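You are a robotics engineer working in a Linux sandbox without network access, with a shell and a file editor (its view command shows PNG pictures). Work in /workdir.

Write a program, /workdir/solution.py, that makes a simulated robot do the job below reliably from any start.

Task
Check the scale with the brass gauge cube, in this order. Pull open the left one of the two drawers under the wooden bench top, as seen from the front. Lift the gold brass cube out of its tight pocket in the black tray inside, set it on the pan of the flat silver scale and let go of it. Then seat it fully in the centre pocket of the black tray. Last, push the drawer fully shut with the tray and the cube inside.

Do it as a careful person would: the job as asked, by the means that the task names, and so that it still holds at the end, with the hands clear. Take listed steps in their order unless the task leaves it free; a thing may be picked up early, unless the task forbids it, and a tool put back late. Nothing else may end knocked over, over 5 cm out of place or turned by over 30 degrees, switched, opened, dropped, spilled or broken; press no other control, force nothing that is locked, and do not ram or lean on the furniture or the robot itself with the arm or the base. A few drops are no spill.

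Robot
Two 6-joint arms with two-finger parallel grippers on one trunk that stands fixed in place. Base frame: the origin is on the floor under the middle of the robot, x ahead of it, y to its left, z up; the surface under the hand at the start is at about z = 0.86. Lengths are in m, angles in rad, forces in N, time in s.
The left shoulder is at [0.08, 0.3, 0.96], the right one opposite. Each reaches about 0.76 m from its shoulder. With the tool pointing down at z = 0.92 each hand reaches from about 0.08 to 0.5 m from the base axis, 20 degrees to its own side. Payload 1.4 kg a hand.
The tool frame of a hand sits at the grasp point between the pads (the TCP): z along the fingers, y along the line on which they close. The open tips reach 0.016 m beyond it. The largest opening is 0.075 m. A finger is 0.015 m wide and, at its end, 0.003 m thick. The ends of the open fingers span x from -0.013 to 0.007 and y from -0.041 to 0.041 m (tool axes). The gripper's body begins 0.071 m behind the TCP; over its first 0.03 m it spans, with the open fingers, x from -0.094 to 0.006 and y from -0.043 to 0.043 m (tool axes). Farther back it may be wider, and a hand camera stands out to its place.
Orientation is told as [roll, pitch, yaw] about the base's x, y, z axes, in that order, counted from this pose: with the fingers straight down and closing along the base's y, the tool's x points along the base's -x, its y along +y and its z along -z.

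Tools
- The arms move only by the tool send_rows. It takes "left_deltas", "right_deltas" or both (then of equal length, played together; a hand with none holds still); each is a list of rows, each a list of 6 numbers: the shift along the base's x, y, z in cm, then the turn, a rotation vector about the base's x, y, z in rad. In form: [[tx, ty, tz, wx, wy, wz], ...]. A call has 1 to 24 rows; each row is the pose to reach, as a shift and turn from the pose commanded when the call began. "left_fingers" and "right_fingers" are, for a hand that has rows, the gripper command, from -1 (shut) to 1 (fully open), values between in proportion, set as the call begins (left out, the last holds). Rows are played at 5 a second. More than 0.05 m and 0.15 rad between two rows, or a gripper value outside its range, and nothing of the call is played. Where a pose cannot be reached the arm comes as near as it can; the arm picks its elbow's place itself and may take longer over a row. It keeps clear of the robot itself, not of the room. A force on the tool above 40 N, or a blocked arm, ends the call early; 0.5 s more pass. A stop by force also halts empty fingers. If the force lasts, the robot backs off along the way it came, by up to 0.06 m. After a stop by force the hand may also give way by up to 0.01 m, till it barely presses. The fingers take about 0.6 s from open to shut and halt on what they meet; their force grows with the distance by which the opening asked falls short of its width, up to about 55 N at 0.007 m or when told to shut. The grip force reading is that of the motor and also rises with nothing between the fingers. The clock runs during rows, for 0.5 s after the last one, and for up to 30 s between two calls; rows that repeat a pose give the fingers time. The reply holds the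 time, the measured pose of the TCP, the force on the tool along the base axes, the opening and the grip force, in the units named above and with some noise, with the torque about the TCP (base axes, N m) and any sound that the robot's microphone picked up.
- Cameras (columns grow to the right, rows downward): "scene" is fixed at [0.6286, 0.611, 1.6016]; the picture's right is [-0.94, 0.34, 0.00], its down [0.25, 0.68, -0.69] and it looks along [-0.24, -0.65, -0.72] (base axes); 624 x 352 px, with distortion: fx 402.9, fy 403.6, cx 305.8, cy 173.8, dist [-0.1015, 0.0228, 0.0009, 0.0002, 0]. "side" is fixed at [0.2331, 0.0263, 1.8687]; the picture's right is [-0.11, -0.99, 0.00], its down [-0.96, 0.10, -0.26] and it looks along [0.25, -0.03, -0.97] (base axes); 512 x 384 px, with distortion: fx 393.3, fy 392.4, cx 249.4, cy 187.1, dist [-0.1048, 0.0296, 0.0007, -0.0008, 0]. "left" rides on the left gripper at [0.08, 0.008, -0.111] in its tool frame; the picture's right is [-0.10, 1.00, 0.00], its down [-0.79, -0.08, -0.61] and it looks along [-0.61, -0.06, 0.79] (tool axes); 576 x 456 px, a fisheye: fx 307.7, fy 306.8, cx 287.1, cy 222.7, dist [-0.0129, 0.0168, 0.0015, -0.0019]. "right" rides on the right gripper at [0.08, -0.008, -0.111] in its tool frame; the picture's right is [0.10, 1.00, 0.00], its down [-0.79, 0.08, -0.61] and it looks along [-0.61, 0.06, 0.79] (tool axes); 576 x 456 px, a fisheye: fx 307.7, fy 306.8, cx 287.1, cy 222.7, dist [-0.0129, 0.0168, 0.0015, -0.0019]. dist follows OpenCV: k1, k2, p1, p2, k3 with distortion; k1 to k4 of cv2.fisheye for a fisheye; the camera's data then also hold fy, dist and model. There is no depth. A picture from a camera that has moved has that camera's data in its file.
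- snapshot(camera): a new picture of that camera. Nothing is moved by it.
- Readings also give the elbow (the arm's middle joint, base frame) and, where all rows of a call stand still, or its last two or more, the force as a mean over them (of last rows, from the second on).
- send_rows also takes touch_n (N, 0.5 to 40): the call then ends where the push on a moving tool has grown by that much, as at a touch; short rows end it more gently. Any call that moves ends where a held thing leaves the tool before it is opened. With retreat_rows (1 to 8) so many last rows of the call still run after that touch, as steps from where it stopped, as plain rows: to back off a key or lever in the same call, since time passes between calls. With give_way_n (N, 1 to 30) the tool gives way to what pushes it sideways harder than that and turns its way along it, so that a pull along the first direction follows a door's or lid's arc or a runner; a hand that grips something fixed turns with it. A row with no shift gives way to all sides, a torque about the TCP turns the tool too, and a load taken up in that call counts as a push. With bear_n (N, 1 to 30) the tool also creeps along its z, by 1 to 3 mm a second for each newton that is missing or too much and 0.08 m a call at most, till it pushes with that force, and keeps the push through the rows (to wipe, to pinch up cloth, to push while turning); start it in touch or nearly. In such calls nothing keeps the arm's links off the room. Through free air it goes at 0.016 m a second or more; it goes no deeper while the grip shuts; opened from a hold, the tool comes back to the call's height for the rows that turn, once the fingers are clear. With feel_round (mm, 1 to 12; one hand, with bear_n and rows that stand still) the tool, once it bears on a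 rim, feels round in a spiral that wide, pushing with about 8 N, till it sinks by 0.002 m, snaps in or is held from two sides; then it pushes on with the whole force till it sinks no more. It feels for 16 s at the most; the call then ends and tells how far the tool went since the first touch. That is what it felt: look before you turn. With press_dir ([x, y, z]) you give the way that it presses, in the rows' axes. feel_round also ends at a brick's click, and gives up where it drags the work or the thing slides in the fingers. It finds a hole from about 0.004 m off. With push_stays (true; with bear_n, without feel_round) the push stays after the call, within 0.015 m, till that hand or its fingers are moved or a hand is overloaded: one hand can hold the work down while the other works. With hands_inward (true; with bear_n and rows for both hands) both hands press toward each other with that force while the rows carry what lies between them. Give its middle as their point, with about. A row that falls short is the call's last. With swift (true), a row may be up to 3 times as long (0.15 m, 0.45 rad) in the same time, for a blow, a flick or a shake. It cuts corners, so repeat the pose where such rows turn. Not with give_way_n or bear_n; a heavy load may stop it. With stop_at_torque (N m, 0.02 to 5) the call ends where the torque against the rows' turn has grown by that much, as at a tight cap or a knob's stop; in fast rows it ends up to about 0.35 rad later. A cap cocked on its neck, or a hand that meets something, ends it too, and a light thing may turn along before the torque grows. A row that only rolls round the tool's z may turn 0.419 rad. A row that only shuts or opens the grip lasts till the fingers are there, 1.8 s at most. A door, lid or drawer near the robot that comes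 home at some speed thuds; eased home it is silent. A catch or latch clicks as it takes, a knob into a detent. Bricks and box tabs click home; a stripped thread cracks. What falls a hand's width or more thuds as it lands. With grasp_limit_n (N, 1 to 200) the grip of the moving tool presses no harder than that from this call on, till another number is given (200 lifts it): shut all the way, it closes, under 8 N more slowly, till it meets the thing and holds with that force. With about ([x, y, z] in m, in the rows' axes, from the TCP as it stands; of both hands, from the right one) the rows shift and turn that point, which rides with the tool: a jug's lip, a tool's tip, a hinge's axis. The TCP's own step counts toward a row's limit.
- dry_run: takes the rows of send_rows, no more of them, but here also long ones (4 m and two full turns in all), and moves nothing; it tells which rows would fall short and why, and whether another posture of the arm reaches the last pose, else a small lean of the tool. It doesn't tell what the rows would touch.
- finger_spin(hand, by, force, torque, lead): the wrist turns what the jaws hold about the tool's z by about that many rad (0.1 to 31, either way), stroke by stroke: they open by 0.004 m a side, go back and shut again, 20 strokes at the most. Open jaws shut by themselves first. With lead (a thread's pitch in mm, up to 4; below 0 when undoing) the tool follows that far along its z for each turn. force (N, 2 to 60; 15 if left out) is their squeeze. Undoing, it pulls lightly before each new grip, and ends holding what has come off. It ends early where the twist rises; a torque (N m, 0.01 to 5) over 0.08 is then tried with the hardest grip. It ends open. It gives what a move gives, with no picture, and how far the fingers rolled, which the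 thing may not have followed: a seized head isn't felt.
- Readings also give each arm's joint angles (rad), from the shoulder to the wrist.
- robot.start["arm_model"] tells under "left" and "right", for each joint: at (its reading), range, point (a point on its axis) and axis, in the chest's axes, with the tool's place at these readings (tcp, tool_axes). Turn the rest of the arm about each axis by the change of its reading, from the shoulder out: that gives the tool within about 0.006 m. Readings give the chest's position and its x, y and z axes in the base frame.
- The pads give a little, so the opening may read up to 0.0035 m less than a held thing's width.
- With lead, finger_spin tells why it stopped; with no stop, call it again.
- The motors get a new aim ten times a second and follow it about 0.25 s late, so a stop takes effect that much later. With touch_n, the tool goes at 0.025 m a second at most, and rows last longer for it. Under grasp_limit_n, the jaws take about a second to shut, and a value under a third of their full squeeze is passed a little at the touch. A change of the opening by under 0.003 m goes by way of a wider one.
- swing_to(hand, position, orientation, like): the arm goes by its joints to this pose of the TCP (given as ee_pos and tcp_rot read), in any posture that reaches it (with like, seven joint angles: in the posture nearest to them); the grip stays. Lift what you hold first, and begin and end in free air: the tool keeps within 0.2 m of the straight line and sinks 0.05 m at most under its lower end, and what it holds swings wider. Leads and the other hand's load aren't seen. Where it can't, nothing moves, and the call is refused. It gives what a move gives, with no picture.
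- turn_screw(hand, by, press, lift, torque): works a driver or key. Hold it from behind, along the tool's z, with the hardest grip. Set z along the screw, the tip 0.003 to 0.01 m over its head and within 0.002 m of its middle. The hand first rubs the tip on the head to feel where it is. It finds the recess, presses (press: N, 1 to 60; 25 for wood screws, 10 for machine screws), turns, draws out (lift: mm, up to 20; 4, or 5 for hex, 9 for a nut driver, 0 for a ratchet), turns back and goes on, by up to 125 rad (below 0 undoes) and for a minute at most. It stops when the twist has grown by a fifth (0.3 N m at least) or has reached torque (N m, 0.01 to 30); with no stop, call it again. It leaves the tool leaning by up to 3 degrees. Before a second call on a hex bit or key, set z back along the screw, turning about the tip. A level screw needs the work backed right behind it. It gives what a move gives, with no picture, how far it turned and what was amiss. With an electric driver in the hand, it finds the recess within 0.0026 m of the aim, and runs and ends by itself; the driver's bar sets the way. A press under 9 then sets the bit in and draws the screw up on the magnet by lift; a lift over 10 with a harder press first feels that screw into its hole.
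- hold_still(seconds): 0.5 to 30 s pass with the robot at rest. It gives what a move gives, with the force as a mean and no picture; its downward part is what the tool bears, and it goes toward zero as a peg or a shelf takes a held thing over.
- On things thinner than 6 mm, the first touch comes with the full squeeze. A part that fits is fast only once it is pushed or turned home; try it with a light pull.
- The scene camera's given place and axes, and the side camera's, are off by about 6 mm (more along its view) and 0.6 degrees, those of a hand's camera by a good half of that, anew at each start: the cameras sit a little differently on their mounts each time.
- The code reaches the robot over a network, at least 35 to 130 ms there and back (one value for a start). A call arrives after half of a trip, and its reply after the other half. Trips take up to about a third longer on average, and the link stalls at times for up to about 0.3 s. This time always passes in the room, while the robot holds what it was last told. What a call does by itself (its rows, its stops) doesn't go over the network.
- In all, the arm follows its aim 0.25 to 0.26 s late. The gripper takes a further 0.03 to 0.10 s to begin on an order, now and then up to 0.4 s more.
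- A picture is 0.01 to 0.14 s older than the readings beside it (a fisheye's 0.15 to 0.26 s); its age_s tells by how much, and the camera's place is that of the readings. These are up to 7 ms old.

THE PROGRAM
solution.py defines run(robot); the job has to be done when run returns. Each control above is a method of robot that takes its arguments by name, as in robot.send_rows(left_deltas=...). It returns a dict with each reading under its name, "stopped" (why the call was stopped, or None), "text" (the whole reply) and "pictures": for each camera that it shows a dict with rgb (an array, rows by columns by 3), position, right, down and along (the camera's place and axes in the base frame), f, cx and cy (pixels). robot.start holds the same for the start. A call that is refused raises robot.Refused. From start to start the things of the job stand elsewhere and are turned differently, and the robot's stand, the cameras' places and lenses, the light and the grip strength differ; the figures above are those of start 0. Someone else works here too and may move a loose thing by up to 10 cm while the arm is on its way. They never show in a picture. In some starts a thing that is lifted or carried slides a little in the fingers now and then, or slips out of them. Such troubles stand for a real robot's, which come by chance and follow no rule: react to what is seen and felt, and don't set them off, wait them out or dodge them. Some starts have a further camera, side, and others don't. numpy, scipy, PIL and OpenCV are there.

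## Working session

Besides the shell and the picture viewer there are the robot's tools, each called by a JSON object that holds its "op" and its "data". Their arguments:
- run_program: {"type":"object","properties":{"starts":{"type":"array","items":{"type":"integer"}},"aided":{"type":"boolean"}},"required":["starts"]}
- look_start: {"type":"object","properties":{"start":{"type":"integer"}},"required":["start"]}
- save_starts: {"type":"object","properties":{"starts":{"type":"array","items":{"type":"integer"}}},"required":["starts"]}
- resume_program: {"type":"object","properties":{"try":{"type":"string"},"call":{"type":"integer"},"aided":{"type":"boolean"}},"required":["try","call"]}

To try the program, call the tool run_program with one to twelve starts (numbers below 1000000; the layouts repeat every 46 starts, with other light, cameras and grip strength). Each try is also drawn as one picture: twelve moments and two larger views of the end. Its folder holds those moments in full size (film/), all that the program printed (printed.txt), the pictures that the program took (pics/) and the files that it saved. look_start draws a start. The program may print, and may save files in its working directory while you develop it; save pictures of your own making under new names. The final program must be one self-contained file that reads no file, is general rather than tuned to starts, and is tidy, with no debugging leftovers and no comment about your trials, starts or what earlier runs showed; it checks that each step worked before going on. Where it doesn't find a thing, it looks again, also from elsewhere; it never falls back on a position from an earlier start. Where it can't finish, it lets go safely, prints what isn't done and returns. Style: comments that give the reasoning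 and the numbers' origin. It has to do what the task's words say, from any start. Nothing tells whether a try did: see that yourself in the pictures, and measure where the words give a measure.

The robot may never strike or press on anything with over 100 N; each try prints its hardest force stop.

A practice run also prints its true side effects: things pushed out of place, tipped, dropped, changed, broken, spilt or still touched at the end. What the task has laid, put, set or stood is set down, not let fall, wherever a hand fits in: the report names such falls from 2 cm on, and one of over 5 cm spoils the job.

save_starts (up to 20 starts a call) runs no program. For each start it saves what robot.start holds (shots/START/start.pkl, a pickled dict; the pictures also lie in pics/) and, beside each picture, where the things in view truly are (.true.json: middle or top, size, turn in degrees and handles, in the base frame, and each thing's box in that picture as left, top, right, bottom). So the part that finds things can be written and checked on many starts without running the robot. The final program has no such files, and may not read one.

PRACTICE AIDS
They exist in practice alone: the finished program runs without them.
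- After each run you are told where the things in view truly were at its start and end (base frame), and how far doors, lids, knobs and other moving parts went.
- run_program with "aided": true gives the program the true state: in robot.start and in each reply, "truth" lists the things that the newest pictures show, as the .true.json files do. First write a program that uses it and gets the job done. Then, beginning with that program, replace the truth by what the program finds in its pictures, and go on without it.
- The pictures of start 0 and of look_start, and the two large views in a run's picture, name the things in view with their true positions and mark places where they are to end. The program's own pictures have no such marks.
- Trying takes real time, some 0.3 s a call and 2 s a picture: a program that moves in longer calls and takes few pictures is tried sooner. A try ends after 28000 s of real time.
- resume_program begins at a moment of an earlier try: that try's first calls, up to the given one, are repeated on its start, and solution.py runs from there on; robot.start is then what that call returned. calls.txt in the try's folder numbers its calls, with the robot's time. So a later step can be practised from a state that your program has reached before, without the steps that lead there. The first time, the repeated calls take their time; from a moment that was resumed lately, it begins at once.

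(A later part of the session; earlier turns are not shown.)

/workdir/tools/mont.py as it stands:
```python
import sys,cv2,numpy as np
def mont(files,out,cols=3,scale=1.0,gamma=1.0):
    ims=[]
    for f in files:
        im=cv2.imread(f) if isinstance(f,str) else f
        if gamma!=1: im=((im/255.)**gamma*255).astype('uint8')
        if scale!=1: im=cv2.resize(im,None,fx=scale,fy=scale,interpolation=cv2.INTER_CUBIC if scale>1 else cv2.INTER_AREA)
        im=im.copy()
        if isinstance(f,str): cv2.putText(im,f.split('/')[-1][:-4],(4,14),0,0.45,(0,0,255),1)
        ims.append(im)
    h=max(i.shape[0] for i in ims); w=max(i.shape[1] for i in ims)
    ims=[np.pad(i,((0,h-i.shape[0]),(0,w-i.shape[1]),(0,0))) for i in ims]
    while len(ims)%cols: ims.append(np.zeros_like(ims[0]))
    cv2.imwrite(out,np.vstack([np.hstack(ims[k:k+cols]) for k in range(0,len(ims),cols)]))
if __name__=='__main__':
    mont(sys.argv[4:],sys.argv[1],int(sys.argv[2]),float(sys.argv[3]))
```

```bash
cd /workdir && cat src/36_bench.py src/40_arm.py src/60_motion.py src/72_transfer.py
```

```text
def register_roughly(view):
    """By the longest edge of wood that faces the robot, for a view told in the base frame.
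    Gives the bench's frame, whose origin is not yet at the handle; or None."""
    tool = view.tool
    slab = edge((BENCH_EDGE, -0.7, 0.843), (BENCH_EDGE, 0.7, 0.843), (1, 0, 0.5), 0.25, 70)
    bench, score = slide_edges(view, view.wood, slab, np.arange(0.25, 0.95, 0.01)[:, None] * FORWARD,
                               np.arange(-80, 81, 2) * DEG, 0.02, ORIGIN.p)
    if score < 0.3:
        return None
    view.refer_to(bench)
    register_top(view)
    return tool @ view.tool.inverse()


def register_left_end(view):
    """By the front of the top and that front's left end.  Tells whether they show."""
    view.refer_to(upright(view.eye * LEFTWARD))
    slab = edge((BENCH_EDGE, -0.6, SLAB_BOTTOM), (BENCH_EDGE, 0.6, SLAB_BOTTOM), UP, 0.08, 60)
    bench, score = slide_edges(view, view.warmth, slab, 3 * SHIFTS * UP,
                               np.arange(-12, 12.1, 1) * DEG, 0.008)
    along = np.arange(-1, 1, 0.005)
    pixels = view.project(bench.place(along[:, None] * LEFTWARD + [BENCH_EDGE, 0, 0.845]))
    votes = np.sign(sample(view.warmth, pixels) - 0.08) * sample(view.free, pixels)
    end = np.argmax(np.cumsum(votes))  # the split with most wood on its right and least on its left
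    view.refer_to(bench @ upright((0, along[end] - BENCH_LEFT_END, 0)))
    return score > 0.4 and votes[max(end - 40, 0):end].sum() > 25 and votes[end + 1:end + 13].sum() < -8


def front_edges(eye):
    """The long edges of the bench's front, seen from near the handle: where the dark grey
    begins and ends, the top of the wood, and its lower corner if the underside shows."""
    def slope(line):
        return (line[1] - eye[2]) / (line[0] - eye[0])

    corner = (BENCH_EDGE, SLAB_BOTTOM, UP)
    lines = [min((PANEL_FRONT, PANEL_BOTTOM, -UP), (RAIL_FRONT, RAIL_BOTTOM, -UP), key=slope),
             min((PANEL_FRONT, PANEL_TOP, UP), corner, key=slope)]
    if slope(corner) > slope(lines[1]) + 0.04:
        lines.append(corner)
    if eye[2] < BENCH_TOP:
        lines.append((BENCH_EDGE, BENCH_TOP, -UP))
    return np.vstack([edge((x, -0.2, z), (x, 0.2, z), rising, 0.25, 50) for x, z, rising in lines])


def register_front(view):
    """By the edges of the shut drawer's front, from near by.  Tells whether they show."""
    bright = np.percentile(view.light, 80)
    image = view.wood + np.minimum(view.light, bright)
    not_grey = np.float32((view.light > bright - 0.3) | (view.warmth > 0.08))
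    panel = np.array(list(itertools.product([PANEL_FRONT], np.linspace(-0.2, 0.2, 21),
                                            (0.7, 0.715, 0.73, 0.78))))

    def astray(points):
        """The share of the panel's points that miss the dark grey.  The shelf and the floor
        below have long edges too; this tells the panel from them."""
        return np.mean(sample(not_grey * view.free, view.project(points)), -1)

    shifts = np.array(list(itertools.product(np.arange(-0.05, 0.1, 0.004), [0],
                                             np.arange(-0.06, 0.061, 0.003))))
    shares = astray(panel + shifts[:, None])
    rough, _ = slide_edges(view, image, front_edges(view.eye), shifts[shares < shares.min() + 0.1],
                           np.arange(-6, 7, 3) * DEG, 0.003)
    middle = upright(HANDLE_HEIGHT * UP)

    def edges_from(eye):
        return front_edges(eye + middle.p) - np.r_[middle.p, np.zeros(8)]

    fits = [fit_edges(view, image, edges_from, start @ middle, (0.02, 0.001, 0.02), 3 * DEG, 48)
            for start in (ORIGIN, rough)]
    pose, merit = max(((pose @ middle.inverse(), support - astray(pose.place(panel - middle.p)))
                       for pose, support in fits), key=lambda fit: fit[1])
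    view.refer_to(pose)
    return merit > 0.45


def register_handle(view, span):
    """By the handle, looked for up to span along the front.  Tells whether it shows.
    The chrome's glints and dark streaks stand out from the plain panel around it."""
    busy = abs(view.light - cv2.GaussianBlur(view.light, (0, 0), 2))
    busy = cv2.GaussianBlur(np.minimum(busy, 0.1), (0, 0), 2)
    half = HANDLE_LENGTH / 2
    bow = np.vstack([np.linspace((0, -half, 0), (0, half, 0), 24),
                     *(np.linspace((0, y, 0), (PANEL_FRONT, y, 0), 6) for y in (-half, half))])
    beside = np.vstack([np.linspace((0, y + 0.015 * np.sign(y), 0), (0, 2 * y, 0), 12)
                        for y in (-half, half)])
    shifts = np.array(list(itertools.product([0], np.arange(-span, span, 0.003), SHIFTS[:, 0] / 2)))
    means = []
    for points in (bow, beside):
        pixels = view.project(points + shifts[:, None] + HANDLE_HEIGHT * UP)
        free = sample(view.free, pixels)
        means.append(np.sum(sample(busy, pixels) * free, 1) / np.maximum(free.sum(1), 0.8 * len(points)))
    best = np.argmax(means[0] - means[1])
    view.refer_to(upright(shifts[best]))
    return means[0][best] - means[1][best] > 0.02

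# ---------------------------------------------------------------------------
# The arms' build (lengths and ranges from the robot's arm model)
# ---------------------------------------------------------------------------

SIGN = {"left": 1, "right": -1}
SHOULDER = {side: np.array([0.06, 0.3 * sign, 0.96]) for side, sign in SIGN.items()}
SHOULDER_OFFSET, UPPER_ARM, WRIST_LINK = 0.02, 0.264, 0.074
FOREARM, FOREARM_CRANK = np.hypot(0.245, 0.06), np.arctan2(0.06, 0.245)
WRIST_TO_TCP = np.array([0.044, 0, 0.1663])
# Joints: heading, lift, elbow bend, nod, sway, roll.
# With the elbow bent by under 0.3 rad, small moves take large swings of the joints and
# their friction reads as a large force; keeping that bend costs only 0.006 m of reach.
JOINT_LOW = np.array([-2.5, -1.535, 0.3, -1.535, -1.535, -2.059])
JOINT_HIGH = np.array([2.5, 2.059, 2.81, 1.535, 1.535, 2.059])
LONGEST_SPAN = (UPPER_ARM + FOREARM) * np.cos(JOINT_LOW[2] / 2)


def joints_for(side, P, R):
    """Joint angles for tool poses, and the room left: the angle to the nearest joint limit,
    where a centimetre of spare reach counts as 0.2 rad.  Negative means out of reach."""
    wrist = P - R @ WRIST_TO_TCP - SHOULDER[side]
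    heading = np.arctan2(wrist[..., 1], wrist[..., 0])
    M = about(2, -heading) @ R @ TOOL_DOWN
    pitch = np.arctan2(M[..., 0, 2], M[..., 2, 2])
    sway = -np.arcsin(np.clip(M[..., 1, 2], -1, 1))
    roll = np.arctan2(M[..., 1, 0], M[..., 1, 1])
    out = np.hypot(wrist[..., 0], wrist[..., 1]) - SHOULDER_OFFSET + WRIST_LINK * np.sin(pitch)
    up = wrist[..., 2] + WRIST_LINK * np.cos(pitch)
    span = np.hypot(out, up)
    bend = np.arccos(np.clip((span ** 2 - UPPER_ARM ** 2 - FOREARM ** 2)
                             / (2 * UPPER_ARM * FOREARM), -1, 1))
    lift = np.arctan2(out, up) - np.arctan2(FOREARM * np.sin(bend),
                                            UPPER_ARM + FOREARM * np.cos(bend))
    nod = wrapped(pitch - lift - bend - FOREARM_CRANK + np.pi)
    joints = np.stack([heading, lift, bend, nod, sway, roll], -1)
    room = np.minimum(joints - JOINT_LOW, JOINT_HIGH - joints)
    room[..., 2] = np.minimum(20 * (LONGEST_SPAN - span), JOINT_HIGH[2] - bend)
    return joints, room.min(-1)


def chain(side, joints):
    """Tool places and axes for joint angles, and points along the arm."""
    heading, lift, bend, nod, sway, roll = np.moveaxis(joints, -1, 0)
    pitch = nod + lift + bend + FOREARM_CRANK - np.pi
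    plane = about(2, heading)

    def way(angle):
        return plane[..., 0] * np.sin(angle)[..., None] + UP * np.cos(angle)[..., None]

    elbow = SHOULDER[side] + SHOULDER_OFFSET * plane[..., 0] + UPPER_ARM * way(lift)
    knuckle = elbow + FOREARM * way(lift + bend)
    wrist = knuckle - WRIST_LINK * way(pitch)
    motor = wrist + 0.06 * way(pitch + np.pi / 2)
    R = plane @ about(1, pitch) @ about(0, sway) @ about(2, roll) @ TOOL_DOWN
    along = [elbow + share * (knuckle - elbow) for share in (0, 0.25, 0.5, 0.75, 1)]
    return wrist + R @ WRIST_TO_TCP, R, np.stack(along + [wrist, motor], -2)


ARM_RADII = [0.05, 0.04, 0.04, 0.04, 0.05, 0.04, 0.04]
# Balls (x, y, z, radius) in the tool's frame that cover a finger (y from its pad; the
# first two are its tip), and the gripper's body with the camera on its stalk.
FINGER_BALLS = np.array([[0.003, 0.001, 0.012, 0.004], [-0.009, 0.001, 0.012, 0.004],
                         [-0.001, 0.005, -0.018, 0.008], [-0.026, 0.005, -0.02, 0.008],
                         [-0.004, 0.011, -0.046, 0.012], [-0.045, 0.011, -0.04, 0.012],
                         [-0.08, 0.011, -0.049, 0.012]])
BODY_BALLS = np.array([[x, y, -0.078, 0.021] for x in (-0.014, -0.074) for y in (-0.026, 0.026)]
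                      + [[-0.044, 0, z, 0.031] for z in (-0.105, -0.135)]
                      + [[x, 0, -0.117, 0.012] for x in (0.0, 0.03, 0.055)]
                      + [[0.085, 0, -0.118, 0.021]])
TIPS, FINGERS = 4, 2 * len(FINGER_BALLS)  # so many of an arm's balls come first


def balls(side, joints, gap, lean):
    """Middles and radii of balls that cover the arm at these joint readings, where the
    readings lean the hand by this much."""
    P, R, arm = chain(side, joints)
    fingers = (FINGER_BALLS + [0, gap / 2, 0, 0])[:, None] * [[1, 1, 1, 1], [1, -1, 1, 1]]
    hand = np.vstack([fingers.reshape(-1, 4), BODY_BALLS])
    middles = P[..., None, :] + hand[:, :3] @ np.swapaxes(R, -1, -2) @ lean
    return np.concatenate([middles, arm], -2), np.r_[hand[:, 3], ARM_RADII]


# ---------------------------------------------------------------------------
# Moving
# ---------------------------------------------------------------------------

FULL_GAP = 0.075
SAG = 0.01 * UP  # the tool usually rests so far under its command


class Trouble(Exception):
    """A step did not work out; its caller may look again and retry."""


def backing(R):
    """The way to back off from work: halfway between upward and along the fingers."""
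    return unit(UP - R[..., 2])


class Arm:
    """One arm.  Its pose and aim, and the goals of its moves, are in terms of its readings.
    The tool truly lies some millimetres and some degrees off those: the first is taken up
    in where this arm places the bench, and the second in its lean."""

    def __init__(self, robot, side, room):
        self.robot, self.side, self.room = robot, side, room
        self.bench = upright((2, 0, 0))  # out of reach, until it is found
        self.lean = np.eye(3)
        self.clicks = 0
        self.read(robot.start)
        self.aim = self.pose
        picture = robot.start["pictures"][side]
        self.mount = self.camera_pose(picture).inverse() @ self.pose
        # Folded up at its own side, it is out of the other arm's way.
        self.rest = Pose(np.array([0.24, 0.44 * SIGN[side], 1.1]),
                         pointing(0.65 * SIGN[side], 35 * DEG))
        self.random = np.random.default_rng(0)
        room.arms.append(self)

    @staticmethod
    def camera_pose(picture):
        axes = np.array([picture[name] for name in ("right", "down", "along")], float)
        return Pose(np.array(picture["position"], float), turn(turn_vector(axes.T)))

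    def read(self, reply):
        R = Rotation.from_euler("xyz", reply[self.side + "_tcp_rot"]).as_matrix() @ TOOL_DOWN
        self.pose = Pose(np.array(reply[self.side + "_ee_pos"], float), R)
        self.gap = reply[self.side + "_finger_gap"]

    @property
    def joints(self):
        return joints_for(self.side, *self.pose)[0]

    @property
    def other(self):
        return next(arm for arm in self.room.arms if arm is not self)

    def bounds(self):
        middles, radii = balls(self.side, self.joints, self.gap, self.lean)
        return (middles - radii[:, None]).min(0), (middles + radii[:, None]).max(0)

    @property
    def tool(self):
        """The tool's true pose in the bench's frame."""
        return Pose(self.bench.local(self.pose.p), (self.lean @ self.bench.R).T @ self.pose.R)

    def reading(self, tool):
        """What the readings say when the tool has this pose in the bench's frame."""
        return Pose(self.bench.place(tool.p), self.lean @ self.bench.R @ tool.R)

    def adopt(self, tool):
        """Take the tool to have this pose in the bench's frame just now."""
        self.bench = self.bench.shifted(self.pose.p - self.bench.place(tool.p))
        self.lean = self.pose.R @ (self.bench.R @ tool.R).T

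    def look(self):
        """A picture from the hand, told in the bench's frame."""
        time.sleep(0.4)  # a picture is up to 0.26 s old, and the arm has only just stopped
        picture = self.robot.snapshot(camera=self.side)["pictures"][self.side]
        self.pose = self.camera_pose(picture) @ self.mount
        view = View(picture, self.pose, self.gap)
        view.refer_to(self.pose @ self.tool.inverse())
        return view

    def within_reach(self, pose):
        joints, room = joints_for(self.side, *pose)
        if room > 0.02:
            return pose
        straighter = max(JOINT_LOW[2] + 0.02 - joints[2], 0)
        joints = joints - straighter / 2 * np.array([0, 1, 0, 1, 0, 0])
        return Pose(*chain(self.side, np.clip(joints, JOINT_LOW + 0.02, JOINT_HIGH - 0.02))[:2])

    def follow(self, poses, gap=None, **options):
        """Play poses, five a second.  Tells whether the arm got through them."""
        if gap is not None:
            options[self.side + "_fingers"] = float(np.clip(2 * gap / FULL_GAP - 1, -1, 1))
        for first in range(0, len(poses), 24):
            part = poses[first:first + 24]
            rows = [np.r_[100 * (p - self.aim.p), turn_vector(R @ self.aim.R.T)].tolist()
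                    for p, R in part]
            try:
                reply = self.robot.send_rows(**{self.side + "_deltas": rows}, **options)
            except self.robot.Refused as refusal:
                raise Trouble(f"a move was refused ({refusal})") from None
            self.read(reply)
            self.clicks += "click" in reply["text"]
            if reply["stopped"] or "out of reach" in reply["text"]:
                self.aim = self.pose  # the command now lies about where the tool got to
                return False
            self.aim = part[-1]
        return True

    def line(self, *goals, step=0.02, **options):
        """Command straight ways through goals, in rows of at most step (m) and 0.12 rad."""
        poses = [self.aim]
        for goal in map(self.within_reach, goals):
            start = poses[-1]
            shift, spin = goal.p - start.p, turn_vector(goal.R @ start.R.T)
            count = 1 + int(max(np.linalg.norm(shift) / step, np.linalg.norm(spin) / 0.12))
            poses += [Pose(start.p + share * shift, turn(share * spin) @ start.R)
                      for share in np.arange(1, count + 1) / count]
        return self.follow(poses[1:], **options)

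    def grip(self, gap, rows=4, **options):
        self.follow([self.aim] * rows, gap, **options)

    def press(self, way, force, within=0.1):
        """Creep along way, by this much at most, until a catch clicks, or the tool stands still
        and bears on something with this much more force than before."""
        start, clicks = self.pose.p, self.clicks
        while (self.pose.p - start) @ way < within:
            before = self.pose.p
            self.follow([self.aim] * 6, bear_n=force, press_dir=way.tolist())
            self.aim = self.pose
            if (self.pose.p - before) @ way < 0.0015 or self.clicks > clicks:
                return
        raise Trouble(f"the {self.side} hand met nothing where it pressed")

    def withdraw(self, by):
        self.nudge(self.pose.shifted(by * backing(self.pose.R)))

    def lift(self, by):
        """Rise by about so much.  The first centimetres of command may only undo the joints'
        friction, and a straight move would come out crooked, so the shoulder alone does it."""
        goal, lever = self.pose.p[2] + by, np.linalg.norm((self.pose.p - SHOULDER[self.side])[:2])
        for _ in range(7):
            if self.pose.p[2] < goal - 0.002:
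                joints = joints_for(self.side, *self.aim)[0]
                joints[1] -= max(goal - self.pose.p[2], 0.006) / lever
                if not self.line(Pose(*chain(self.side, joints)[:2]), step=0.005):
                    raise Trouble(f"the {self.side} hand was stopped as it rose")

    def nudge(self, goal, step=0.01, **options):
        """Move by what is missing to goal.  Friction and sag hold the tool off its command;
        that lead is kept, within 0.022 m and 0.1 rad of the usual, which also bounds any push."""
        lead, twist = self.aim.p - self.pose.p - SAG, turn_vector(self.aim.R @ self.pose.R.T)
        lead *= min(1, 0.022 / max(np.linalg.norm(lead), 1e-9))
        twist *= min(1, 0.1 / max(np.linalg.norm(twist), 1e-9))
        return self.line(Pose(goal.p + SAG + lead, turn(twist) @ goal.R), step=step, **options)

    def haul(self, goal):
        """Draw a load on to goal, letting the command lead by as much as that takes, and
        then ease off, so that the hand does not spring away when it lets go."""
        for _ in range(2):
            missing = goal - self.pose.p
            if np.linalg.norm(missing) < 0.005 or not self.line(self.aim.shifted(missing)):
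                break
        self.line(self.aim.shifted((self.pose.p - self.aim.p) * [0.7, 0.7, 0]))

    def settle(self, goal, tolerance=0.002, rounds=3, **options):
        for _ in range(rounds):
            if not self.nudge(goal, **options):
                return False
            if np.linalg.norm(goal.p - self.pose.p) < tolerance:
                break
        return True

    def route(self, goal, gap, loaded):
        """Joint angles at the corners of a short way to goal that keeps off the obstacles:
        two corners between its ends are drawn at random, ever nearer the best so far."""
        start, (end, room) = joints_for(self.side, *self.aim)[0], joints_for(self.side, *goal)
        if room < -0.4:
            raise Trouble(f"a place is out of the {self.side} arm's reach")
        end = joints_for(self.side, *self.within_reach(goal))[0]
        best = np.linspace(start, end, 4)
        for spread in (0, 0.5, 0.3, 0.2, 0.1, 0.05):
            ways = np.tile(best, (150 if spread else 1, 1, 1))
            ways[1:, 1:3] = np.clip(ways[1:, 1:3] + spread * (
                self.random.normal(size=(len(ways) - 1, 1, 6))
                + 0.6 * self.random.normal(size=(len(ways) - 1, 2, 6))),
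                JOINT_LOW + 0.1, JOINT_HIGH - 0.1)
            joints = np.concatenate([np.linspace(ways[:, i], ways[:, i + 1], 12, axis=1)
                                     for i in range(3)], 1)
            P = chain(self.side, joints)[0]
            steps = (np.linalg.norm(np.diff(P, axis=1), axis=-1)
                     + 0.1 * np.linalg.norm(np.diff(joints, axis=1), axis=-1))
            middles, radii = balls(self.side, joints, gap, self.lean)
            clear = np.minimum(self.room.clearance(self, joints, gap),
                               (distance(middles, [self.other.bounds()]) - radii).min(-1))
            # The readings may be 0.02 m off, so coming within 0.05 m begins to cost.
            toll = 1 + (np.maximum(0.05 - clear, 0) / 0.01) ** 2 + 200 * (clear < 0)
            if loaded:  # carry low, over a surface, and rather not over the other cubes
                load = self.bench.local(P)
                beside = distance(self.room.tray.pose.local(load) * [1, 1, 0], TRAY)
                toll += (300 * self.room.overhang(load) + 10 * np.maximum(P[..., 2] - SCALE_TOP, 0)
                         + 50 * np.clip(0.03 - beside, 0, 0.04))
            choice = np.argmin(np.sum(steps * (toll[:, 1:] + toll[:, :-1]), 1))
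            best, clear = ways[choice], clear[choice]
            if not spread and not loaded and clear.min() > 0.045:
                break
        if clear.min() < min(clear[0], clear[-1], 0.015) - 0.01:
            raise Trouble(f"the {self.side} arm finds no free way")
        return best

    def swing(self, corners_, step, gap=None):
        """Go through joint angles in rows of at most step (m) and 0.13 rad."""
        fine = np.vstack([np.linspace(a, b, 200) for a, b in zip(corners_, corners_[1:])])
        P, R, _ = chain(self.side, fine)
        turns = np.linalg.norm(turn_vector(R[1:] @ np.swapaxes(R[:-1], 1, 2)), axis=-1)
        rows = np.cumsum(np.maximum(np.linalg.norm(np.diff(P, axis=0), axis=-1) / step,
                                    turns / 0.13))
        picks = np.searchsorted(rows, np.linspace(0, rows[-1], int(rows[-1]) + 2)[1:-1]) + 1
        return self.follow([Pose(P[i], R[i]) for i in [*picks, -1]], gap)

    def travel(self, goal, gap=None, loaded=False):
        """Go to goal round the obstacles."""
        if np.linalg.norm(self.aim.p - self.pose.p) > 0.02:
            self.aim = self.pose  # pressing has moved the command by an untold amount
        for _ in range(3):
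            way = self.route(goal, max(self.gap, gap or 0), loaded)
            if self.swing(way, 0.025 if loaded else 0.04, gap):
                return
            if loaded and self.gap < CUBE / 2:
                raise Trouble("the cube has slipped out of the fingers")
        raise Trouble(f"the {self.side} arm was stopped on its way")

    @property
    def parked(self):
        return np.linalg.norm(self.aim.p - self.rest.p) < 0.02

    def park(self):
        if not self.parked:
            self.travel(self.rest)



# Carrying the cube.  The arms reach the pan only with the fingers tilted, often further
# than there is room for in the drawer.  A cube set down somewhat aslant rocks flat when
# let go; where that is not enough, it rests on the drawer's floor for a new grip.

TILTS = np.arange(-8, 69, 4) * DEG
WORK_GAP = 0.046                        # 0.01 m to spare on either side of the cube
HOLD = np.array([-0.003, 0.0, 0.006])   # the middle of the pads' ends, in the tool's frame
STAND_OFF = 0.11                        # a hand first looks from here: its reading may be 0.04 m off
POCKET_SLANT = 16 * DEG                 # of the cube, as it enters the pocket corner first
POCKET_ROLL = 11 * DEG
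TIP_RISE = 0.011                        # of the fingertips over the cube's foot


def gripping(middle, heading, tilt):
    """Tool places and axes for a grip on a standing cube."""
    R = pointing(heading, tilt)
    below = np.asarray(0.01 * (np.cos(tilt) + abs(np.sin(tilt))))  # lowest tip, from HOLD
    return middle - R @ HOLD + UP * (below[..., None] + TIP_RISE - CUBE / 2), R


def tipped(cube, slant, side=0):
    """A standing cube's pose, tipped back by slant on one lower edge or, if it is also
    rolled to its left (side 1) or right (-1), on one corner."""
    corner = CUBE / 2 * np.array([-np.sign(slant), side, -1])
    return cube @ pivoted(corner, about(0, -side * POCKET_ROLL) @ about(1, -slant))


def grip_tilt(held):
    """The fingers' tilt at which a cube with this pose in the tool's frame is upright."""
    return np.arctan2(-held.R[0, 2], -held.R[2, 2])


class Sites:
    """Poses (bench frame) at which the cube may stand, with the cost of each, and the
    effort of a grip there by [arm, site, face, tilt]."""

    def __init__(self, room, cubes, costs=0.0, exact=False):
        self.cubes, self.exact = cubes, exact
        self.costs = costs + np.zeros(len(cubes))
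        self.headings = np.array([cube.yaw for cube in cubes])[:, None] + np.arange(4) * np.pi / 2
        middles = np.array([cube.p for cube in cubes])[:, None, None]
        P, R = gripping(middles, self.headings[..., None], TILTS)
        self.effort = np.array([np.max([strain(arm, P + back * backing(R), R, WORK_GAP)
                                        for back in (0, 0.035, 0.07, STAND_OFF)], 0)
                                for arm in room.arms])
        # The more the fingers tilt, the flatter the camera looks and the worse it judges range.
        self.effort += (np.maximum(TILTS, 0) / ((15 if exact else 60) * DEG)) ** 2
        self.effort += 30 * ~room.in_sight(P + R @ EYE + 0.06 * backing(R), middles - CUBE / 2 * UP)

    def setting(self, arm, held):
        """The cost, by [site, face, tilt], of setting down a cube gripped at tilt held."""
        aslant = abs(TILTS - held)
        amiss = (aslant - POCKET_SLANT) / (6.5 * DEG) if self.exact else aslant / (29 * DEG)
        return (self.effort[arm] + self.costs[:, None, None] + 6 * amiss ** 2
                + OUT_OF_THE_QUESTION * (abs(amiss) > 1))

    def taking(self, onward):
        """The cost, by [arm, site, face, tilt], of taking the cube on to one of onward."""
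        later = [[min(sites.setting(arm, held).min() for sites in onward) for held in TILTS]
                 for arm in range(2)]
        return self.effort + np.array(later)[:, None, None]

    def leading_to(self, onward):
        self.costs = self.costs + self.taking(onward).min((0, 2, 3))
        return self


def pocket(tray):
    """The pose of a cube seated in the tray's centre pocket."""
    return tray @ upright(UP * (CUBE / 2 - POCKET_DEPTH))


def resting_sites(room, random):
    """Spots on the drawer's floor, clear of its walls and of the tray."""
    spots = random.uniform([PANEL_BACK - room.opening + 0.06, -DRAWER_HALF_WIDTH + 0.06, 0],
                           [BENCH_EDGE - 0.05, DRAWER_HALF_WIDTH - 0.06, 0], (150, 3))
    spots += UP * (DRAWER_FLOOR + CUBE / 2)
    apart = distance(room.tray.pose.local(spots), TRAY)
    chosen = np.argsort(abs(apart - 0.09) + random.uniform(0, 0.2, len(spots)) + (apart < 0.05))[:60]
    return Sites(room, [upright(spots[i], random.uniform(0, np.pi / 2)) for i in chosen],
                 2.5 + 3 * apart[chosen] + OUT_OF_THE_QUESTION * (apart[chosen] < 0.05))


def destinations(room, weighed):
    """Where the cube may go next, each site priced with all that has to follow it."""
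    random = np.random.default_rng(0)
    rests = resting_sites(room, random)
    onward = [Sites(room, [pocket(room.tray.pose)], exact=True)]
    onward.append(copy.copy(rests).leading_to(onward))
    if weighed:
        return onward
    # The cube's middle stays 0.023 m inside the pan's edge, and nearer its middle is better.
    spots = np.array(list(itertools.product((-0.05, -0.035, -0.02, 0), (-0.04, -0.02, 0, 0.02, 0.04),
                                            np.arange(0, 90, 15) * DEG)))
    pan = Sites(room, [room.scale.pose @ upright(PAN_MIDDLE + [x, y, CUBE / 2], yaw)
                       for x, y, yaw in spots], (spots[:, 0] ** 2 + spots[:, 1] ** 2) / 0.04 ** 2)
    onward = [pan.leading_to(onward)]
    return onward + [rests.leading_to(onward)]


def cheapest(costs):
    return np.unravel_index(np.argmin(costs), costs.shape)
```

```bash
cd /workdir && cat tools/devlog.py tools/ed.py tools/ev.py tools/ov.py tools/lib.py; ls runs | tail -30
```

```text
# ---- development only ----
import pickle, inspect, traceback
LOG=[]; TXT=[]; FITS=[]; LAST={}; START_T={}
def note(*a): TXT.append(' '.join(str(x) for x in a))
np.set_printoptions(precision=4,suppress=True,linewidth=250)
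def things(r): return {x['name']:x for x in r.get('truth',[])}
def mm(x): return (np.array(x)*1000).round(1)
def true_rel(r):
    T=things(r); LAST.update(T); out=''
    if 'brass cube' in T:
        c=T['brass cube']; t=LAST.get('black sample tray middle centre pocket'); p=LAST.get('parts scale pan')
        ref=t if c['centre'][2]<0.83 else p
        if ref: out+=f" TRUE cube rel {mm(upright(ref.get('top',ref.get('centre')),(ref['yaw']+90)*DEG).local(c['centre']))} yaw {wrapped(c['yaw']-ref['yaw'],90):.1f} "+f"tilt {c.get('tilt')}"
    return out
class Spy:
    def __init__(s,robot): s.r=robot; s.start=robot.start; s.Refused=robot.Refused; s.n=0; s.last=robot.start; LAST.update(things(robot.start)); START_T.update(things(robot.start)); LOG.append(('start','',0,None,robot.start))
    def __getattr__(s,name):
        f=getattr(s.r,name)
        def g(**kw):
            r=f(**kw); s.n+=1; st=[]; fr=inspect.currentframe().f_back
            while fr and fr.f_code.co_name!='persist': st.append(fr.f_code.co_name); fr=fr.f_back
            tag='<'.join([x for x in st if x not in('g','run','<module>','<lambda>','follow','line','swing','look','w','move_cube','nudge')][:3])
            if name=='snapshot':
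                LOG.append((tag,kw['camera'],s.n,s.last,r)); note(f'#{s.n} snap {kw["camera"]} {tag}'+true_rel(r))
            elif name!='dry_run':
                s.last=r; sd='left' if 'left_deltas' in kw or kw.get('hand')=='left' else 'right'; LAST.update(things(r))
                extra=[l for l in r['text'].split('\n') if not l.startswith(('left_','right_','chest','time_s','truth')) and 'joints allow' not in l and 'stops so far' not in l]
                rows=kw.get(sd+'_deltas',[[0]*6]); LOG.append((tag,sd,s.n,kw,r))
                note(f'#{s.n} t={r["time_s"]} {sd[0]} {tag} n={len(rows)} d={np.round(np.array(rows[-1][:3])*10,1)} p={r[sd+"_ee_pos"]} F={r[sd+"_ft_force"]} gap={r[sd+"_finger_gap"]}/{r[sd+"_grip_force"]}',r['stopped'] or '',extra or '')
            return r
        return g
def _wrap_fit(name):
    f=globals()[name]
    def w(view,*a):
        t0=view.tool; r=f(view,*a); FITS.append((LOG[-1][2],name,a,r,t0,view.tool)); return r
    globals()[name]=w
for _n in ('find_tray','find_scale','find_cube','register_walls','register_top','register_front','register_handle','register_left_end','register_roughly'): _wrap_fit(_n)
def true_bench():
    d=START_T.get('left inspection bench drawer')
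    if d is None: return None
    h=np.array(d['handles'][0] if not isinstance(d['handles'][0],dict) else d['handles'][0]['centre'],float); a=np.array(d['axis'],float)
    return upright([h[0],h[1],0],np.arctan2(-a[1],-a[0]))
def _wrap_job():
    tb,sc,lk,sh,sv,bg,sb=Job.take_bearings,Job.spot_cube,Job.look,Job.sight_handle,Job.survey,Job.best_grip,Job.survey_bench
    def rel(job,cube):
        ref=job.room.tray.pose if cube.p[2]<0.83 else job.room.scale.pose and job.room.scale.pose@upright(PAN_MIDDLE)
        if ref is None: return str(mm(cube.p))
        q=ref.inverse()@cube
        return f'{mm(q.p+(UP*POCKET_DEPTH if cube.p[2]<0.83 else 0))} yaw {wrapped(q.yaw,np.pi/2)/DEG:.1f} lean {(q.R[:2,2]/DEG).round(1)}'
    def err(arm):
        B=true_bench()
        return '' if B is None else f'err {mm(arm.tool.p-B.local(arm.pose.p)).round()} yaw {(arm.bench.yaw-B.yaw)/DEG:.1f} lean {(turn_vector(arm.lean)/DEG).round(1)}'
    def w(job,arm,near,arrived=False):
        b=arm.bench; v,d=tb(job,arm,near,arrived)
        note('   bearings drift',mm(arm.bench.p-b.p),'lean',(turn_vector(arm.lean)/DEG).round(1),{.005:'LOW',.01:'UNSEEN'}.get(d,''),('held '+rel(job,v.tool@job.held)) if job.holder else ''); return v,d
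    Job.take_bearings=w
    def w(job,*a):
        c=sc(job,*a); note('   spot',c and rel(job,c)); return c
    Job.spot_cube=w
    def w(job,arm):
        h=job.held; v=lk(job,arm)
        if arm is job.holder and h is not job.held and (np.linalg.norm(h.p-job.held.p)>0.002 or abs(grip_tilt(h)-grip_tilt(job.held))>4*DEG):
            note('   in hand',mm(job.held.p),'tilt',round(np.arctan2(-job.held.R[0,2],-job.held.R[2,2])/DEG,1),'change',mm(job.held.p-h.p),(turn_vector(h.R.T@job.held.R)/DEG).round(1),'')
        return v
    Job.look=w
    def w(job,arm,span):
        r=sh(job,arm,span); note('   handle',err(arm)); return r
    Job.sight_handle=w
    def w(job):
        sb(job); note('   bench',err(job.arms[0]))
    Job.survey_bench=w
    def w(job,*a):
        v=sv(job,*a); R=job.room; note('   survey opening',round(R.opening,3),'true',LAST.get('left inspection bench drawer',{}).get('now'),'tray',R.tray.pose and (mm(R.tray.pose.p[:2]),round(R.tray.pose.yaw/DEG)),'scale',R.scale.pose and mm(R.scale.pose.p[:2]),[err(x) for x in job.arms if not x.parked]); return v
    Job.survey=w
    def w(job,weighed):
        r=bg(job,weighed); note(f'   grip cost {r[0]:.1f} {r[1].side} heading {wrapped(r[2])/DEG:.0f} tilt {r[3]/DEG:.0f} opening {job.room.opening:.3f}'); return r
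    Job.best_grip=w
_wrap_job()
def _plain(x):
    if isinstance(x,Pose): return ('Pose',x.p,x.R)
    if isinstance(x,(tuple,list)): return [_plain(y) for y in x]
    return x
def save():
    pickle.dump(LOG,open('log.pkl','wb')); pickle.dump(_plain(FITS),open('fits.pkl','wb')); open('log.txt','w').write('\n'.join(TXT)+'\n')
_print=print
def print(*a):
    note('PRINT',*a)
    if not str(a[0]).startswith('Done') or 'shut' in a[0]: _print(f'#{LOG[-1][2]}',*a)
_run=run
def run(robot):
    try: _run(Spy(robot))
    except Exception: note(traceback.format_exc()); raise
    finally: save()
def sub(p,a,b):
    p='/workdir/src/'+p; s=open(p).read(); assert a in s,(p,a); open(p,'w').write(s.replace(a,b))
def cut(p,a,b,new):
    p='/workdir/src/'+p; s=open(p).read(); i=s.index(a); j=s.index(b,i) if b else len(s); open(p,'w').write(s[:i]+new+s[j:])
import sys,re
for run in sys.argv[1:]:
    print('==',run); n=0; last=None; seen={}
    for l in open(f'/workdir/runs/{run}/log.txt'):
        m=re.match(r'#(\d+) ',l)
        if m: n=int(m.group(1))
        l=re.sub(r'\s+',' ',l).replace('[ ','[').replace(', ',' ').replace('array','').strip()
        if m:
            if ('stopped' in l or 'leaves' in l or 'thud' in l or 'out of reach' in l) and seen.setdefault('s',0)<6: seen['s']+=1; print(re.sub(r' n=\d+ d=\[[^]]*\]| t=[\d.]+|\(the readings.*','',l)[:190])
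        elif l.startswith(('handle','bench','survey','grip cost','PRINT','Trace')) and l!=last and seen.setdefault(l[:9],0)<9: print(n,l[:160]); last=l; seen[l[:9]]+=1
import sys
exec(open('/workdir/tools/lib.py').read())
run=sys.argv[1]; S=snaps(run); crop=int(sys.argv[2]); ns=[int(x) for x in sys.argv[3:]]
k=(1 if len(ns)>2 else 2) if not crop else max(1,round(220/crop))
ims=[overlay(run,n,k,crop or None,S=S) for n in ns]
h=max(i.shape[0] for i in ims); w=max(i.shape[1] for i in ims)
ims=[cv2.copyMakeBorder(i,0,h-i.shape[0],0,w-i.shape[1],0) for i in ims]
c=min(len(ims),3 if not crop else 4)
while len(ims)%c: ims.append(np.zeros_like(ims[0]))
cv2.imwrite('/tmp/ov.png',np.vstack([np.hstack(ims[i:i+c]) for i in range(0,len(ims),c)]))
import sys,glob,pickle; sys.path.insert(0,'/workdir/tools')
exec(''.join(open(f).read() for f in sorted(glob.glob('/workdir/src/[0-9][0-9]_*.py'))))
from mont import mont
np.set_printoptions(precision=4,suppress=True,linewidth=200)
def load(run): return pickle.load(open(f'/workdir/runs/{run}/log.pkl','rb'))
def pics(run): return [(t,s,p,R,list(r['pictures'].values())[0],r) for t,s,p,R,r in load(run) if r.get('pictures')]
def big(v,k=2,gamma=0.6,mask=True):
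    im=cv2.resize(v.rgb[...,::-1],None,fx=k,fy=k,interpolation=cv2.INTER_CUBIC); im=(np.clip(im/255.,0,1)**gamma*255).astype('uint8').copy()
    if mask:
        m=cv2.resize(v.free,None,fx=k,fy=k,interpolation=cv2.INTER_NEAREST).astype('uint8'); cv2.drawContours(im,cv2.findContours(m,cv2.RETR_LIST,cv2.CHAIN_APPROX_NONE)[0],-1,(255,0,255),1)
    return im
def dots(im,v,P,col=(0,255,0),k=2,r=1):
    for p in v.project(P).reshape(-1,2):
        if p[0]>-900: cv2.circle(im,tuple(((p*k+(k-1)/2)*16).astype(int)),int(r*16),col,-1,cv2.LINE_AA,4)
def wire(im,v,pose,lo,hi,col=(0,255,0),k=2):
    C=corners(lo,hi)
    for i in range(8):
        for j in range(i):
            if bin(i^j).count('1')==1:
                uv=v.project(pose.place(np.linspace(C[i],C[j],40)))
                for p,q in zip(uv,uv[1:]):
                    if p[0]>-900 and q[0]>-900: cv2.line(im,tuple(((p*k+(k-1)/2)*16).astype(int)),tuple(((q*k+(k-1)/2)*16).astype(int)),col,1,cv2.LINE_AA,4)
def T(r): return {x['name']:x for x in r['truth']}
def unplain(x):
    if isinstance(x,(tuple,list)):
        if len(x)==3 and isinstance(x[0],str) and x[0]=='Pose': return Pose(x[1],x[2])
        return [unplain(y) for y in x]
    return x
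def fits(run): return unplain(pickle.load(open(f'/workdir/runs/{run}/fits.pkl','rb')))
def snaps(run):
    out={}; L=load(run); s0=L[0][4]
    if 'left' not in s0.get('pictures',{}): s0=dict(L[1][4]); s0['pictures']={**L[2][4]['pictures'],**L[3][4]['pictures']}
    mount={sd:Arm.camera_pose(s0['pictures'][sd]).inverse()@Pose(np.array(s0[sd+'_ee_pos']),Rotation.from_euler('xyz',s0[sd+'_tcp_rot']).as_matrix()@TOOL_DOWN) for sd in SIGN}
    for t,sd,n,last,r in L:
        if t!='start' and r.get('pictures'):
            if sd in SIGN:
                tool=Arm.camera_pose(r['pictures'][sd])@mount[sd]
                out[n]=(t,lambda r=r,sd=sd,tool=tool,last=last: View(r['pictures'][sd],tool,last[sd+'_finger_gap']),r)
            else: out[n]=(t,lambda r=r,sd=sd: View(r['pictures'][sd]),r)
    return out
def refer(v,tool): v.refer_to(v.tool@tool.inverse())
def overlay(run,n,k=2,crop=None,gamma=.7,S=None):
    S=S or snaps(run); v=S[n][1](); im=big(v,k,gamma); c=None
    for m,name,a,r,t0,t1 in fits(run):
        if m!=n or r is None: continue
        refer(v,t1)
        if name=='find_tray':
            wire(im,v,r,(-.068,-.068,-.011),(.068,.068,0),(0,255,0),k); wire(im,v,r,(-.014,-.014,0),(.014,.014,0),(0,255,255),k)
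        if name=='find_scale': wire(im,v,r,(-.11,-.085,0),(.11,.085,0),(0,255,0),k)
        if name=='find_cube': wire(im,v,r,[-CUBE/2]*3,[CUBE/2]*3,(255,0,0),k); c=v.project(r.p)
        if name=='register_front': dots(im,v,front_edges(v.eye)[:,:3],(0,255,0),k)
        if name=='register_handle': wire(im,v,ORIGIN,(0,-.064,.752),(.037,.064,.764),(0,0,255),k)
        if name=='register_drawer_':
            for lo,hi in DRAWER: wire(im,v,upright(-r*FORWARD),lo,hi,(0,160,255),k)
        if name in('register_top','register_left_end'): wire(im,v,ORIGIN,*BENCH[0],(0,0,255),k)
    if crop:
        c=np.clip(c if c is not None else (288,200),crop,(576-crop,456-crop)).astype(int)*k; im=im[c[1]-crop*k:c[1]+crop*k,c[0]-crop*k:c[0]+crop*k].copy()
    cv2.putText(im,f'{run[4:]} #{n}',(4,20),0,.7,(0,255,255),2)
    return im
024_start15
024_start16
024_start2
024_start20
024_start23
025_start1
025_start16
025_start19
025_start23
025_start27
025_start29
025_start6
025_start9
026_start29
027_start1
027_start15
027_start16
027_start19
027_start27
027_start29
027_start6
027_start9
028_start12
028_start13
028_start17
028_start21
028_start22
028_start24
028_start25
028_start8
```

```bash
cd /workdir && python3 tools/ev.py 028_start22 028_start17 028_start13 | cut -c1-200; cat tools/seatset.py; cat /tmp/t6.py; cat tools/resume.py tools/exp.sh
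```

```text
== 028_start22
3 bench err [-1. 7. 0.] yaw 0.5 lean [0. 0. 0.]
6 handle err [8. -6. -10.] yaw 0.5 lean [-3.6 -1.5 -1. ]
9 handle err [7. -13. -11.] yaw 0.5 lean [-3.4 -1.1 -1. ]
17 PRINT Done: open the left drawer.
20 survey opening 0.419 true 0.4214 tray (([-253.4 -149.4]) -4) scale None ['err [4. -10. -11.] yaw 0.5 lean [-2.1 0.6 4. ]']
22 survey opening 0.419 true 0.4214 tray (([-253.4 -149.4]) -4) scale [127.1 -207. ] ['err [4. -12. -16.] yaw 0.5 lean [-2.5 -1.4 -0. ]']
22 grip cost 24.4 left heading -91 tilt 20 opening 0.419
22 grip cost 23.0 right heading -1 tilt -4 opening 0.443
22 grip cost 27.2 left heading -91 tilt 28 opening 0.369
22 grip cost 30.8 left heading -91 tilt 40 opening 0.319
22 grip cost 24.4 left heading -91 tilt 20 opening 0.419
#38 l withdraw<pick p=[0.372 -0.1375 0.8287] F=[-1.1 0.1 0.0] gap=0.0001/39.5 stopped in row 5 (left hand): the held thing left the tool; the commanded pose is now the measured one ['stopped
39 PRINT Setback: the cube has slipped out of the fingers.
41 survey opening 0.419 true 0.4214 tray (([-253.4 -149.4]) -4) scale [127.1 -207. ] ['err [8. -13. -10.] yaw 0.5 lean [-3.9 0.3 3.8]']
41 grip cost 25.1 right heading -3 tilt 8 opening 0.419
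41 grip cost 23.0 right heading -3 tilt -4 opening 0.443
41 grip cost 29.6 left heading -93 tilt 40 opening 0.369
41 grip cost 33.0 left heading -93 tilt 36 opening 0.319
44 PRINT Setback: the tray has been moved.
46 survey opening 0.419 true 0.4214 tray (([-249.2 -121.4]) 1) scale [127.1 -207. ] ['err [9. -14. -6.] yaw 0.5 lean [-0.4 -2.1 -0.5]']
48 survey opening 0.419 true 0.4214 tray (([-249.2 -121.4]) 1) scale [127.1 -207. ] ['err [8. -14. -6.] yaw 0.5 lean [-0.4 -2.1 -0.5]']
97 PRINT Setback: the scale has been moved.
115 PRINT Done: set the cube on the scale.
200 survey opening 0.419 true 0.4212 tray (([-242.7 -116.9]) 1) scale [135.2 -180.1] ['err [11. -13. -4.] yaw 0.5 lean [0.2 -2.4 -0.5]']
242 survey opening 0.419 true 0.4213 tray (([-242.7 -116.9]) 1) scale [135.2 -180.1] ['err [17. -12. -6.] yaw 0.5 lean [0.5 -3.2 -0.2]']
285 survey opening 0.419 true 0.4214 tray (([-252.3 -112.3]) 1) scale [135.2 -180.1] ['err [14. -13. -5.] yaw 0.5 lean [0.7 -2.4 -0.2]']
329 survey opening 0.419 true 0.4215 tray (([-261.4 -114.9]) -1) scale [135.2 -180.1] ['err [7. -13. -4.] yaw 0.5 lean [1. -2.2 0.9]']
470 PRINT Setback: the cube has slipped out of the fingers.
#489 r withdraw<pick p=[0.3966 -0.0704 0.8169] F=[-0.1 -0.2 0.2] gap=0.0002/18.4 stopped in row 5 (right hand): the held thing left the tool; the commanded pose is now the measured one ['sto
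735 PRINT Not done since the cube has slipped out of the fingers: seat the cube in the centre pocket; shut the drawer.
== 028_start17
3 bench err [5. -14. 0.] yaw -0.5 lean [0. 0. 0.]
6 handle err [-2. -7. -5.] yaw -0.5 lean [-1.2 -1.4 1.2]
9 handle err [-2. -13. -7.] yaw -0.5 lean [-0.6 -0.3 0.5]
17 PRINT Done: open the left drawer.
19 survey opening 0.409 true 0.4083 tray (([-273.4 -146.8]) -2) scale None ['err [-6. 7. 0.] yaw -0.5 lean [-0.5 1.4 1.5]']
21 survey opening 0.409 true 0.4083 tray (([-273.4 -146.8]) -2) scale [132. -182.7] ['err [-1. 8. -3.] yaw -0.5 lean [-0.4 0.3 1. ]']
21 grip cost 25.1 right heading -1 tilt -8 opening 0.409
21 grip cost 24.6 right heading -1 tilt -8 opening 0.443
21 grip cost 31.9 right heading -1 tilt -8 opening 0.359
21 grip cost 37.6 right heading -1 tilt -4 opening 0.309
21 grip cost 25.1 right heading -1 tilt -8 opening 0.409
24 PRINT Setback: the tray has been moved.
26 survey opening 0.409 true 0.4083 tray (([-285.5 -164.6]) -2) scale [132. -182.7] ['err [-26. -6. 5.] yaw -0.5 lean [2.9 3.5 1.4]']
26 grip cost 3178.8 right heading -4 tilt -8 opening 0.409
26 grip cost 3178.7 right heading -4 tilt -8 opening 0.443
26 grip cost 3190.7 right heading -4 tilt -8 opening 0.359
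26 grip cost 3202.9 right heading -4 tilt 0 opening 0.309
26 PRINT Setback: no grip on the cube is within reach.
28 survey opening 0.409 true 0.4083 tray (([-261.4 -143.4]) 0) scale [132. -182.7] ['err [15. 10. -10.] yaw -0.5 lean [-0.4 1.7 -1.1]']
48 PRINT Setback: the fingers did not close squarely on the cube.
52 survey opening 0.409 true 0.4146 tray (([-261.4 -143.4]) 0) scale [132. -182.7] ['err [16. 8. 2.] yaw -0.5 lean [1. 2.1 -0.7]']
54 survey opening 0.409 true 0.4146 tray (([-261.4 -143.4]) 0) scale [132. -182.7] ['err [18. 8. 2.] yaw -0.5 lean [1. 2.1 -0.7]']
123 PRINT Done: set the cube on the scale.
146 PRINT Setback: the tray has been moved.
210 survey opening 0.409 true 0.4192 tray (([-249.2 -154.5]) 3) scale [132. -182.7] ['err [41. -7. 3.] yaw -0.5 lean [0.5 1.5 -4.3]']
248 survey opening 0.409 true 0.4192 tray (([-249.2 -154.5]) 3) scale [132. -182.7] ['err [37. -9. -5.] yaw -0.5 lean [1.8 2.3 -4.1]']
289 survey opening 0.409 true 0.4209 tray (([-249.2 -154.5]) 3) scale [132. -182.7] ['err [38. -9. 1.] yaw -0.5 lean [0.6 2. -3.6]']
365 PRINT Done: seat the cube in the centre pocket.
375 PRINT Done: shut the drawer.
== 028_start13
3 bench err [-9. -19. 0.] yaw 0.5 lean [0. 0. 0.]
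6 handle err [8. -5. -9.] yaw 0.5 lean [-2.3 -1. 1.4]
9 handle err [7. -2. -10.] yaw 0.5 lean [-2.5 -0.8 1.1]
17 PRINT Done: open the left drawer.
19 survey opening 0.417 true 0.4241 tray (([-197.2 -147.8]) 0) scale None ['err [-1. 13. -1.] yaw 0.5 lean [-1.4 -1.8 -0.9]']
21 survey opening 0.417 true 0.4241 tray (([-197.2 -147.8]) 0) scale [132.4 -190.4] ['err [-9. 11. 1.] yaw 0.5 lean [-1.5 -2.8 -0.4]']
21 grip cost 54.0 left heading -90 tilt 36 opening 0.417
21 grip cost 52.8 left heading -90 tilt 32 opening 0.443
21 grip cost 54.9 left heading -90 tilt 48 opening 0.367
21 grip cost 60.9 right heading -90 tilt -8 opening 0.317
21 grip cost 54.0 left heading -90 tilt 36 opening 0.417
56 grip cost 50.6 right heading 0 tilt 48 opening 0.417
56 grip cost 49.6 right heading 0 tilt 48 opening 0.443
56 grip cost 51.9 right heading 0 tilt 52 opening 0.367
56 grip cost 1208.4 right heading 8 tilt 60 opening 0.317
94 PRINT Done: set the cube on the scale.
167 PRINT Setback: the tray has been moved.
169 survey opening 0.417 true 0.4241 tray (([-174.6 -157. ]) 6) scale [132.4 -190.4] ['err [42. -8. -28.] yaw 0.5 lean [-5.9 3.6 -4.4]']
207 PRINT Setback: the cube is not where it was.
209 survey opening 0.417 true 0.4241 tray (([-174.6 -157. ]) 6) scale [132.4 -190.4] ['err [42. -8. -28.] yaw 0.5 lean [-5.9 3.6 -4.4]']
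251 PRINT Done: seat the cube in the centre pocket.
260 PRINT Done: shut the drawer.
# builds /tmp/seats.pkl: pictures taken right after a release at the pocket
exec(open('/workdir/tools/lib.py').read())
import os
out=[]
for run in sorted(os.listdir('runs')):
    if run<'016': continue
    try: S=snaps(run); F=fits(run); L=load(run)
    except Exception as e: continue
    if F and len(F[0])!=6: continue
    known={}; truth={}
    for x in L: known.update(T(x[-1])); truth[x[2]]=dict(known)
    for n,name,a,r,t0,t1 in F:
        if name!='find_cube' or a[1]!=0.025 or np.ndim(a[2]): continue
        fl=[f for f in F if f[0]==n and f[1]=='find_tray' and f[3] is not None]
        t=truth[n]
        if not fl or 'brass cube' not in T(S[n][2]): continue
        f=fl[-1]; seen=squared(t1@f[5].inverse()@f[3],a[0]); c=t['brass cube']; q=t['black sample tray middle centre pocket']
        Q=upright(np.r_[q['top'][:2],TRAY_TOP],(q['yaw']+90)*DEG); rel=pocket(Q).local(c['centre'])
        tool=pocket(seen).inverse()@t1
        k=np.round((upright((0,0,0),0).inverse()@seen).yaw/(np.pi/2)); rel=about(2,-k*np.pi/2)@rel
        r_=S[n][2]; sd=list(r_['pictures'])[0]
        out.append((run,n,r_['pictures'][sd],S[n][1]().tool,(tool.p,tool.R),rel,c.get('tilt')))
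        out[-1]=out[-1][:3]+((out[-1][3].p,out[-1][3].R),)+out[-1][4:]
pickle.dump(out,open('/tmp/seats.pkl','wb')); print(len(out))
exec(open('/workdir/tools/lib.py').read())
import inspect
src=open('src/30_vision.py').read(); src=src[src.index('def fit_cube'):]
D=pickle.load(open('/tmp/seats.pkl','rb'))
variants={'base':src,
 'nofoot':src.replace("if facing[a] < 0 or not along.any():","if facing[a] < 0 or not along.any() or b == (top + 3) % 6:"),
 'raised':src.replace("            if facing[b] < 0:\n","            if b == (top + 3) % 6: axis = axis + 0.002 * normals[top]\n            if facing[b] < 0:\n")}
res={}
for k,s in variants.items():
    exec(s)
    res[k]=[]
    for run,n,pic,t0,t1,rel,tilt in D:
        v=View(pic,Pose(*t0),0.046); refer(v,Pose(*t1)); c=find_cube(v,ORIGIN,0.025,6*DEG)
        if c is None: res[k].append('   none'+' '*26); continue
        sight = c.p + np.linspace(-0.014, 0.008, 45)[:, None] * unit(c.p - v.eye); play=.0015
        res[k].append(f'{str((c.p*1000).round(1)):18s} l{np.arccos(c.R[2,2])/DEG:4.1f} d{1000*distance(sight,[((-play,-play,0),(play,play,0))]).min():4.1f}')
rows=[]
for i,(run,n,pic,t0,t1,rel,tilt) in enumerate(D):
    v=View(pic,Pose(*t0),0.046); refer(v,Pose(*t1))
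    rows.append((rel[2]<0.0005,np.arcsin(unit(v.eye)[2])/DEG,f'{run[:3]}_{run[9:]:2s} {n:3d} el{np.arcsin(unit(v.eye)[2])/DEG:3.0f} {str((rel*1000).round(1)):17s} t{tilt:2d} | '+' | '.join(res[k][i] for k in res)))
for r in sorted(rows): print(r[2])

# experiment helper: rebuild a Job from the truth in a resumed try
def restore(robot,side,bench,opening,holding=True):
    r=robot.hold_still(seconds=0.5); pics={}
    for sd in SIGN:
        s=robot.snapshot(camera=sd); pics.update(s['pictures'])
        if sd==side: TT=things(s)
    r=dict(r); r['pictures']=pics; robot.start=r
    job=Job(robot); arm=job.arms[list(SIGN).index(side)]
    for a in job.arms: a.bench=bench
    job.room.opening=opening
    q=TT['black sample tray middle centre pocket']
    job.room.tray.put(bench.inverse()@upright(q['top'],(q['yaw']+90)*DEG))
    job.room.scale.put(upright((.124,-.184,0)))
    v=arm.look(); seen=find_tray(v,job.room.tray.pose,0.14); v.refer_to(squared(seen,job.room.tray.pose)@job.room.tray.pose.inverse()); arm.adopt(v.tool)
    c=TT['brass cube']; heading=np.arctan2(*(-v.tool.R[:,1][[0,1]]*[-1,1]))
    heading=np.arctan2(v.tool.R[1,1],v.tool.R[0,1])-np.pi/2
    cube=upright(bench.local(c['centre']),heading)
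    if holding:
        h=v.tool.inverse()@cube; job.holder,job.held=arm,Pose(h.p,pointing(0,grip_tilt(h)).T)
    place=squared(pocket(job.room.tray.pose),cube)
    return job,arm,place
def tell(job,arm,place,tag=''):
    v,_=job.take_bearings(arm,place.p); r=LOG[-1][4]; q=things(r).get('black sample tray middle centre pocket',{})
    _print(tag,true_rel(r)[15:],'tray',q.get('top'),q.get('yaw'),'est',mm(place.local((v.tool@job.held).p)) if job.holder else '')
    return v
# usage: exp.sh file "SIDE='right';..."
cd /workdir; sh build.sh; cat tools/resume.py >> solution.py; echo "$2" >> solution.py; cat $1 >> solution.py
```

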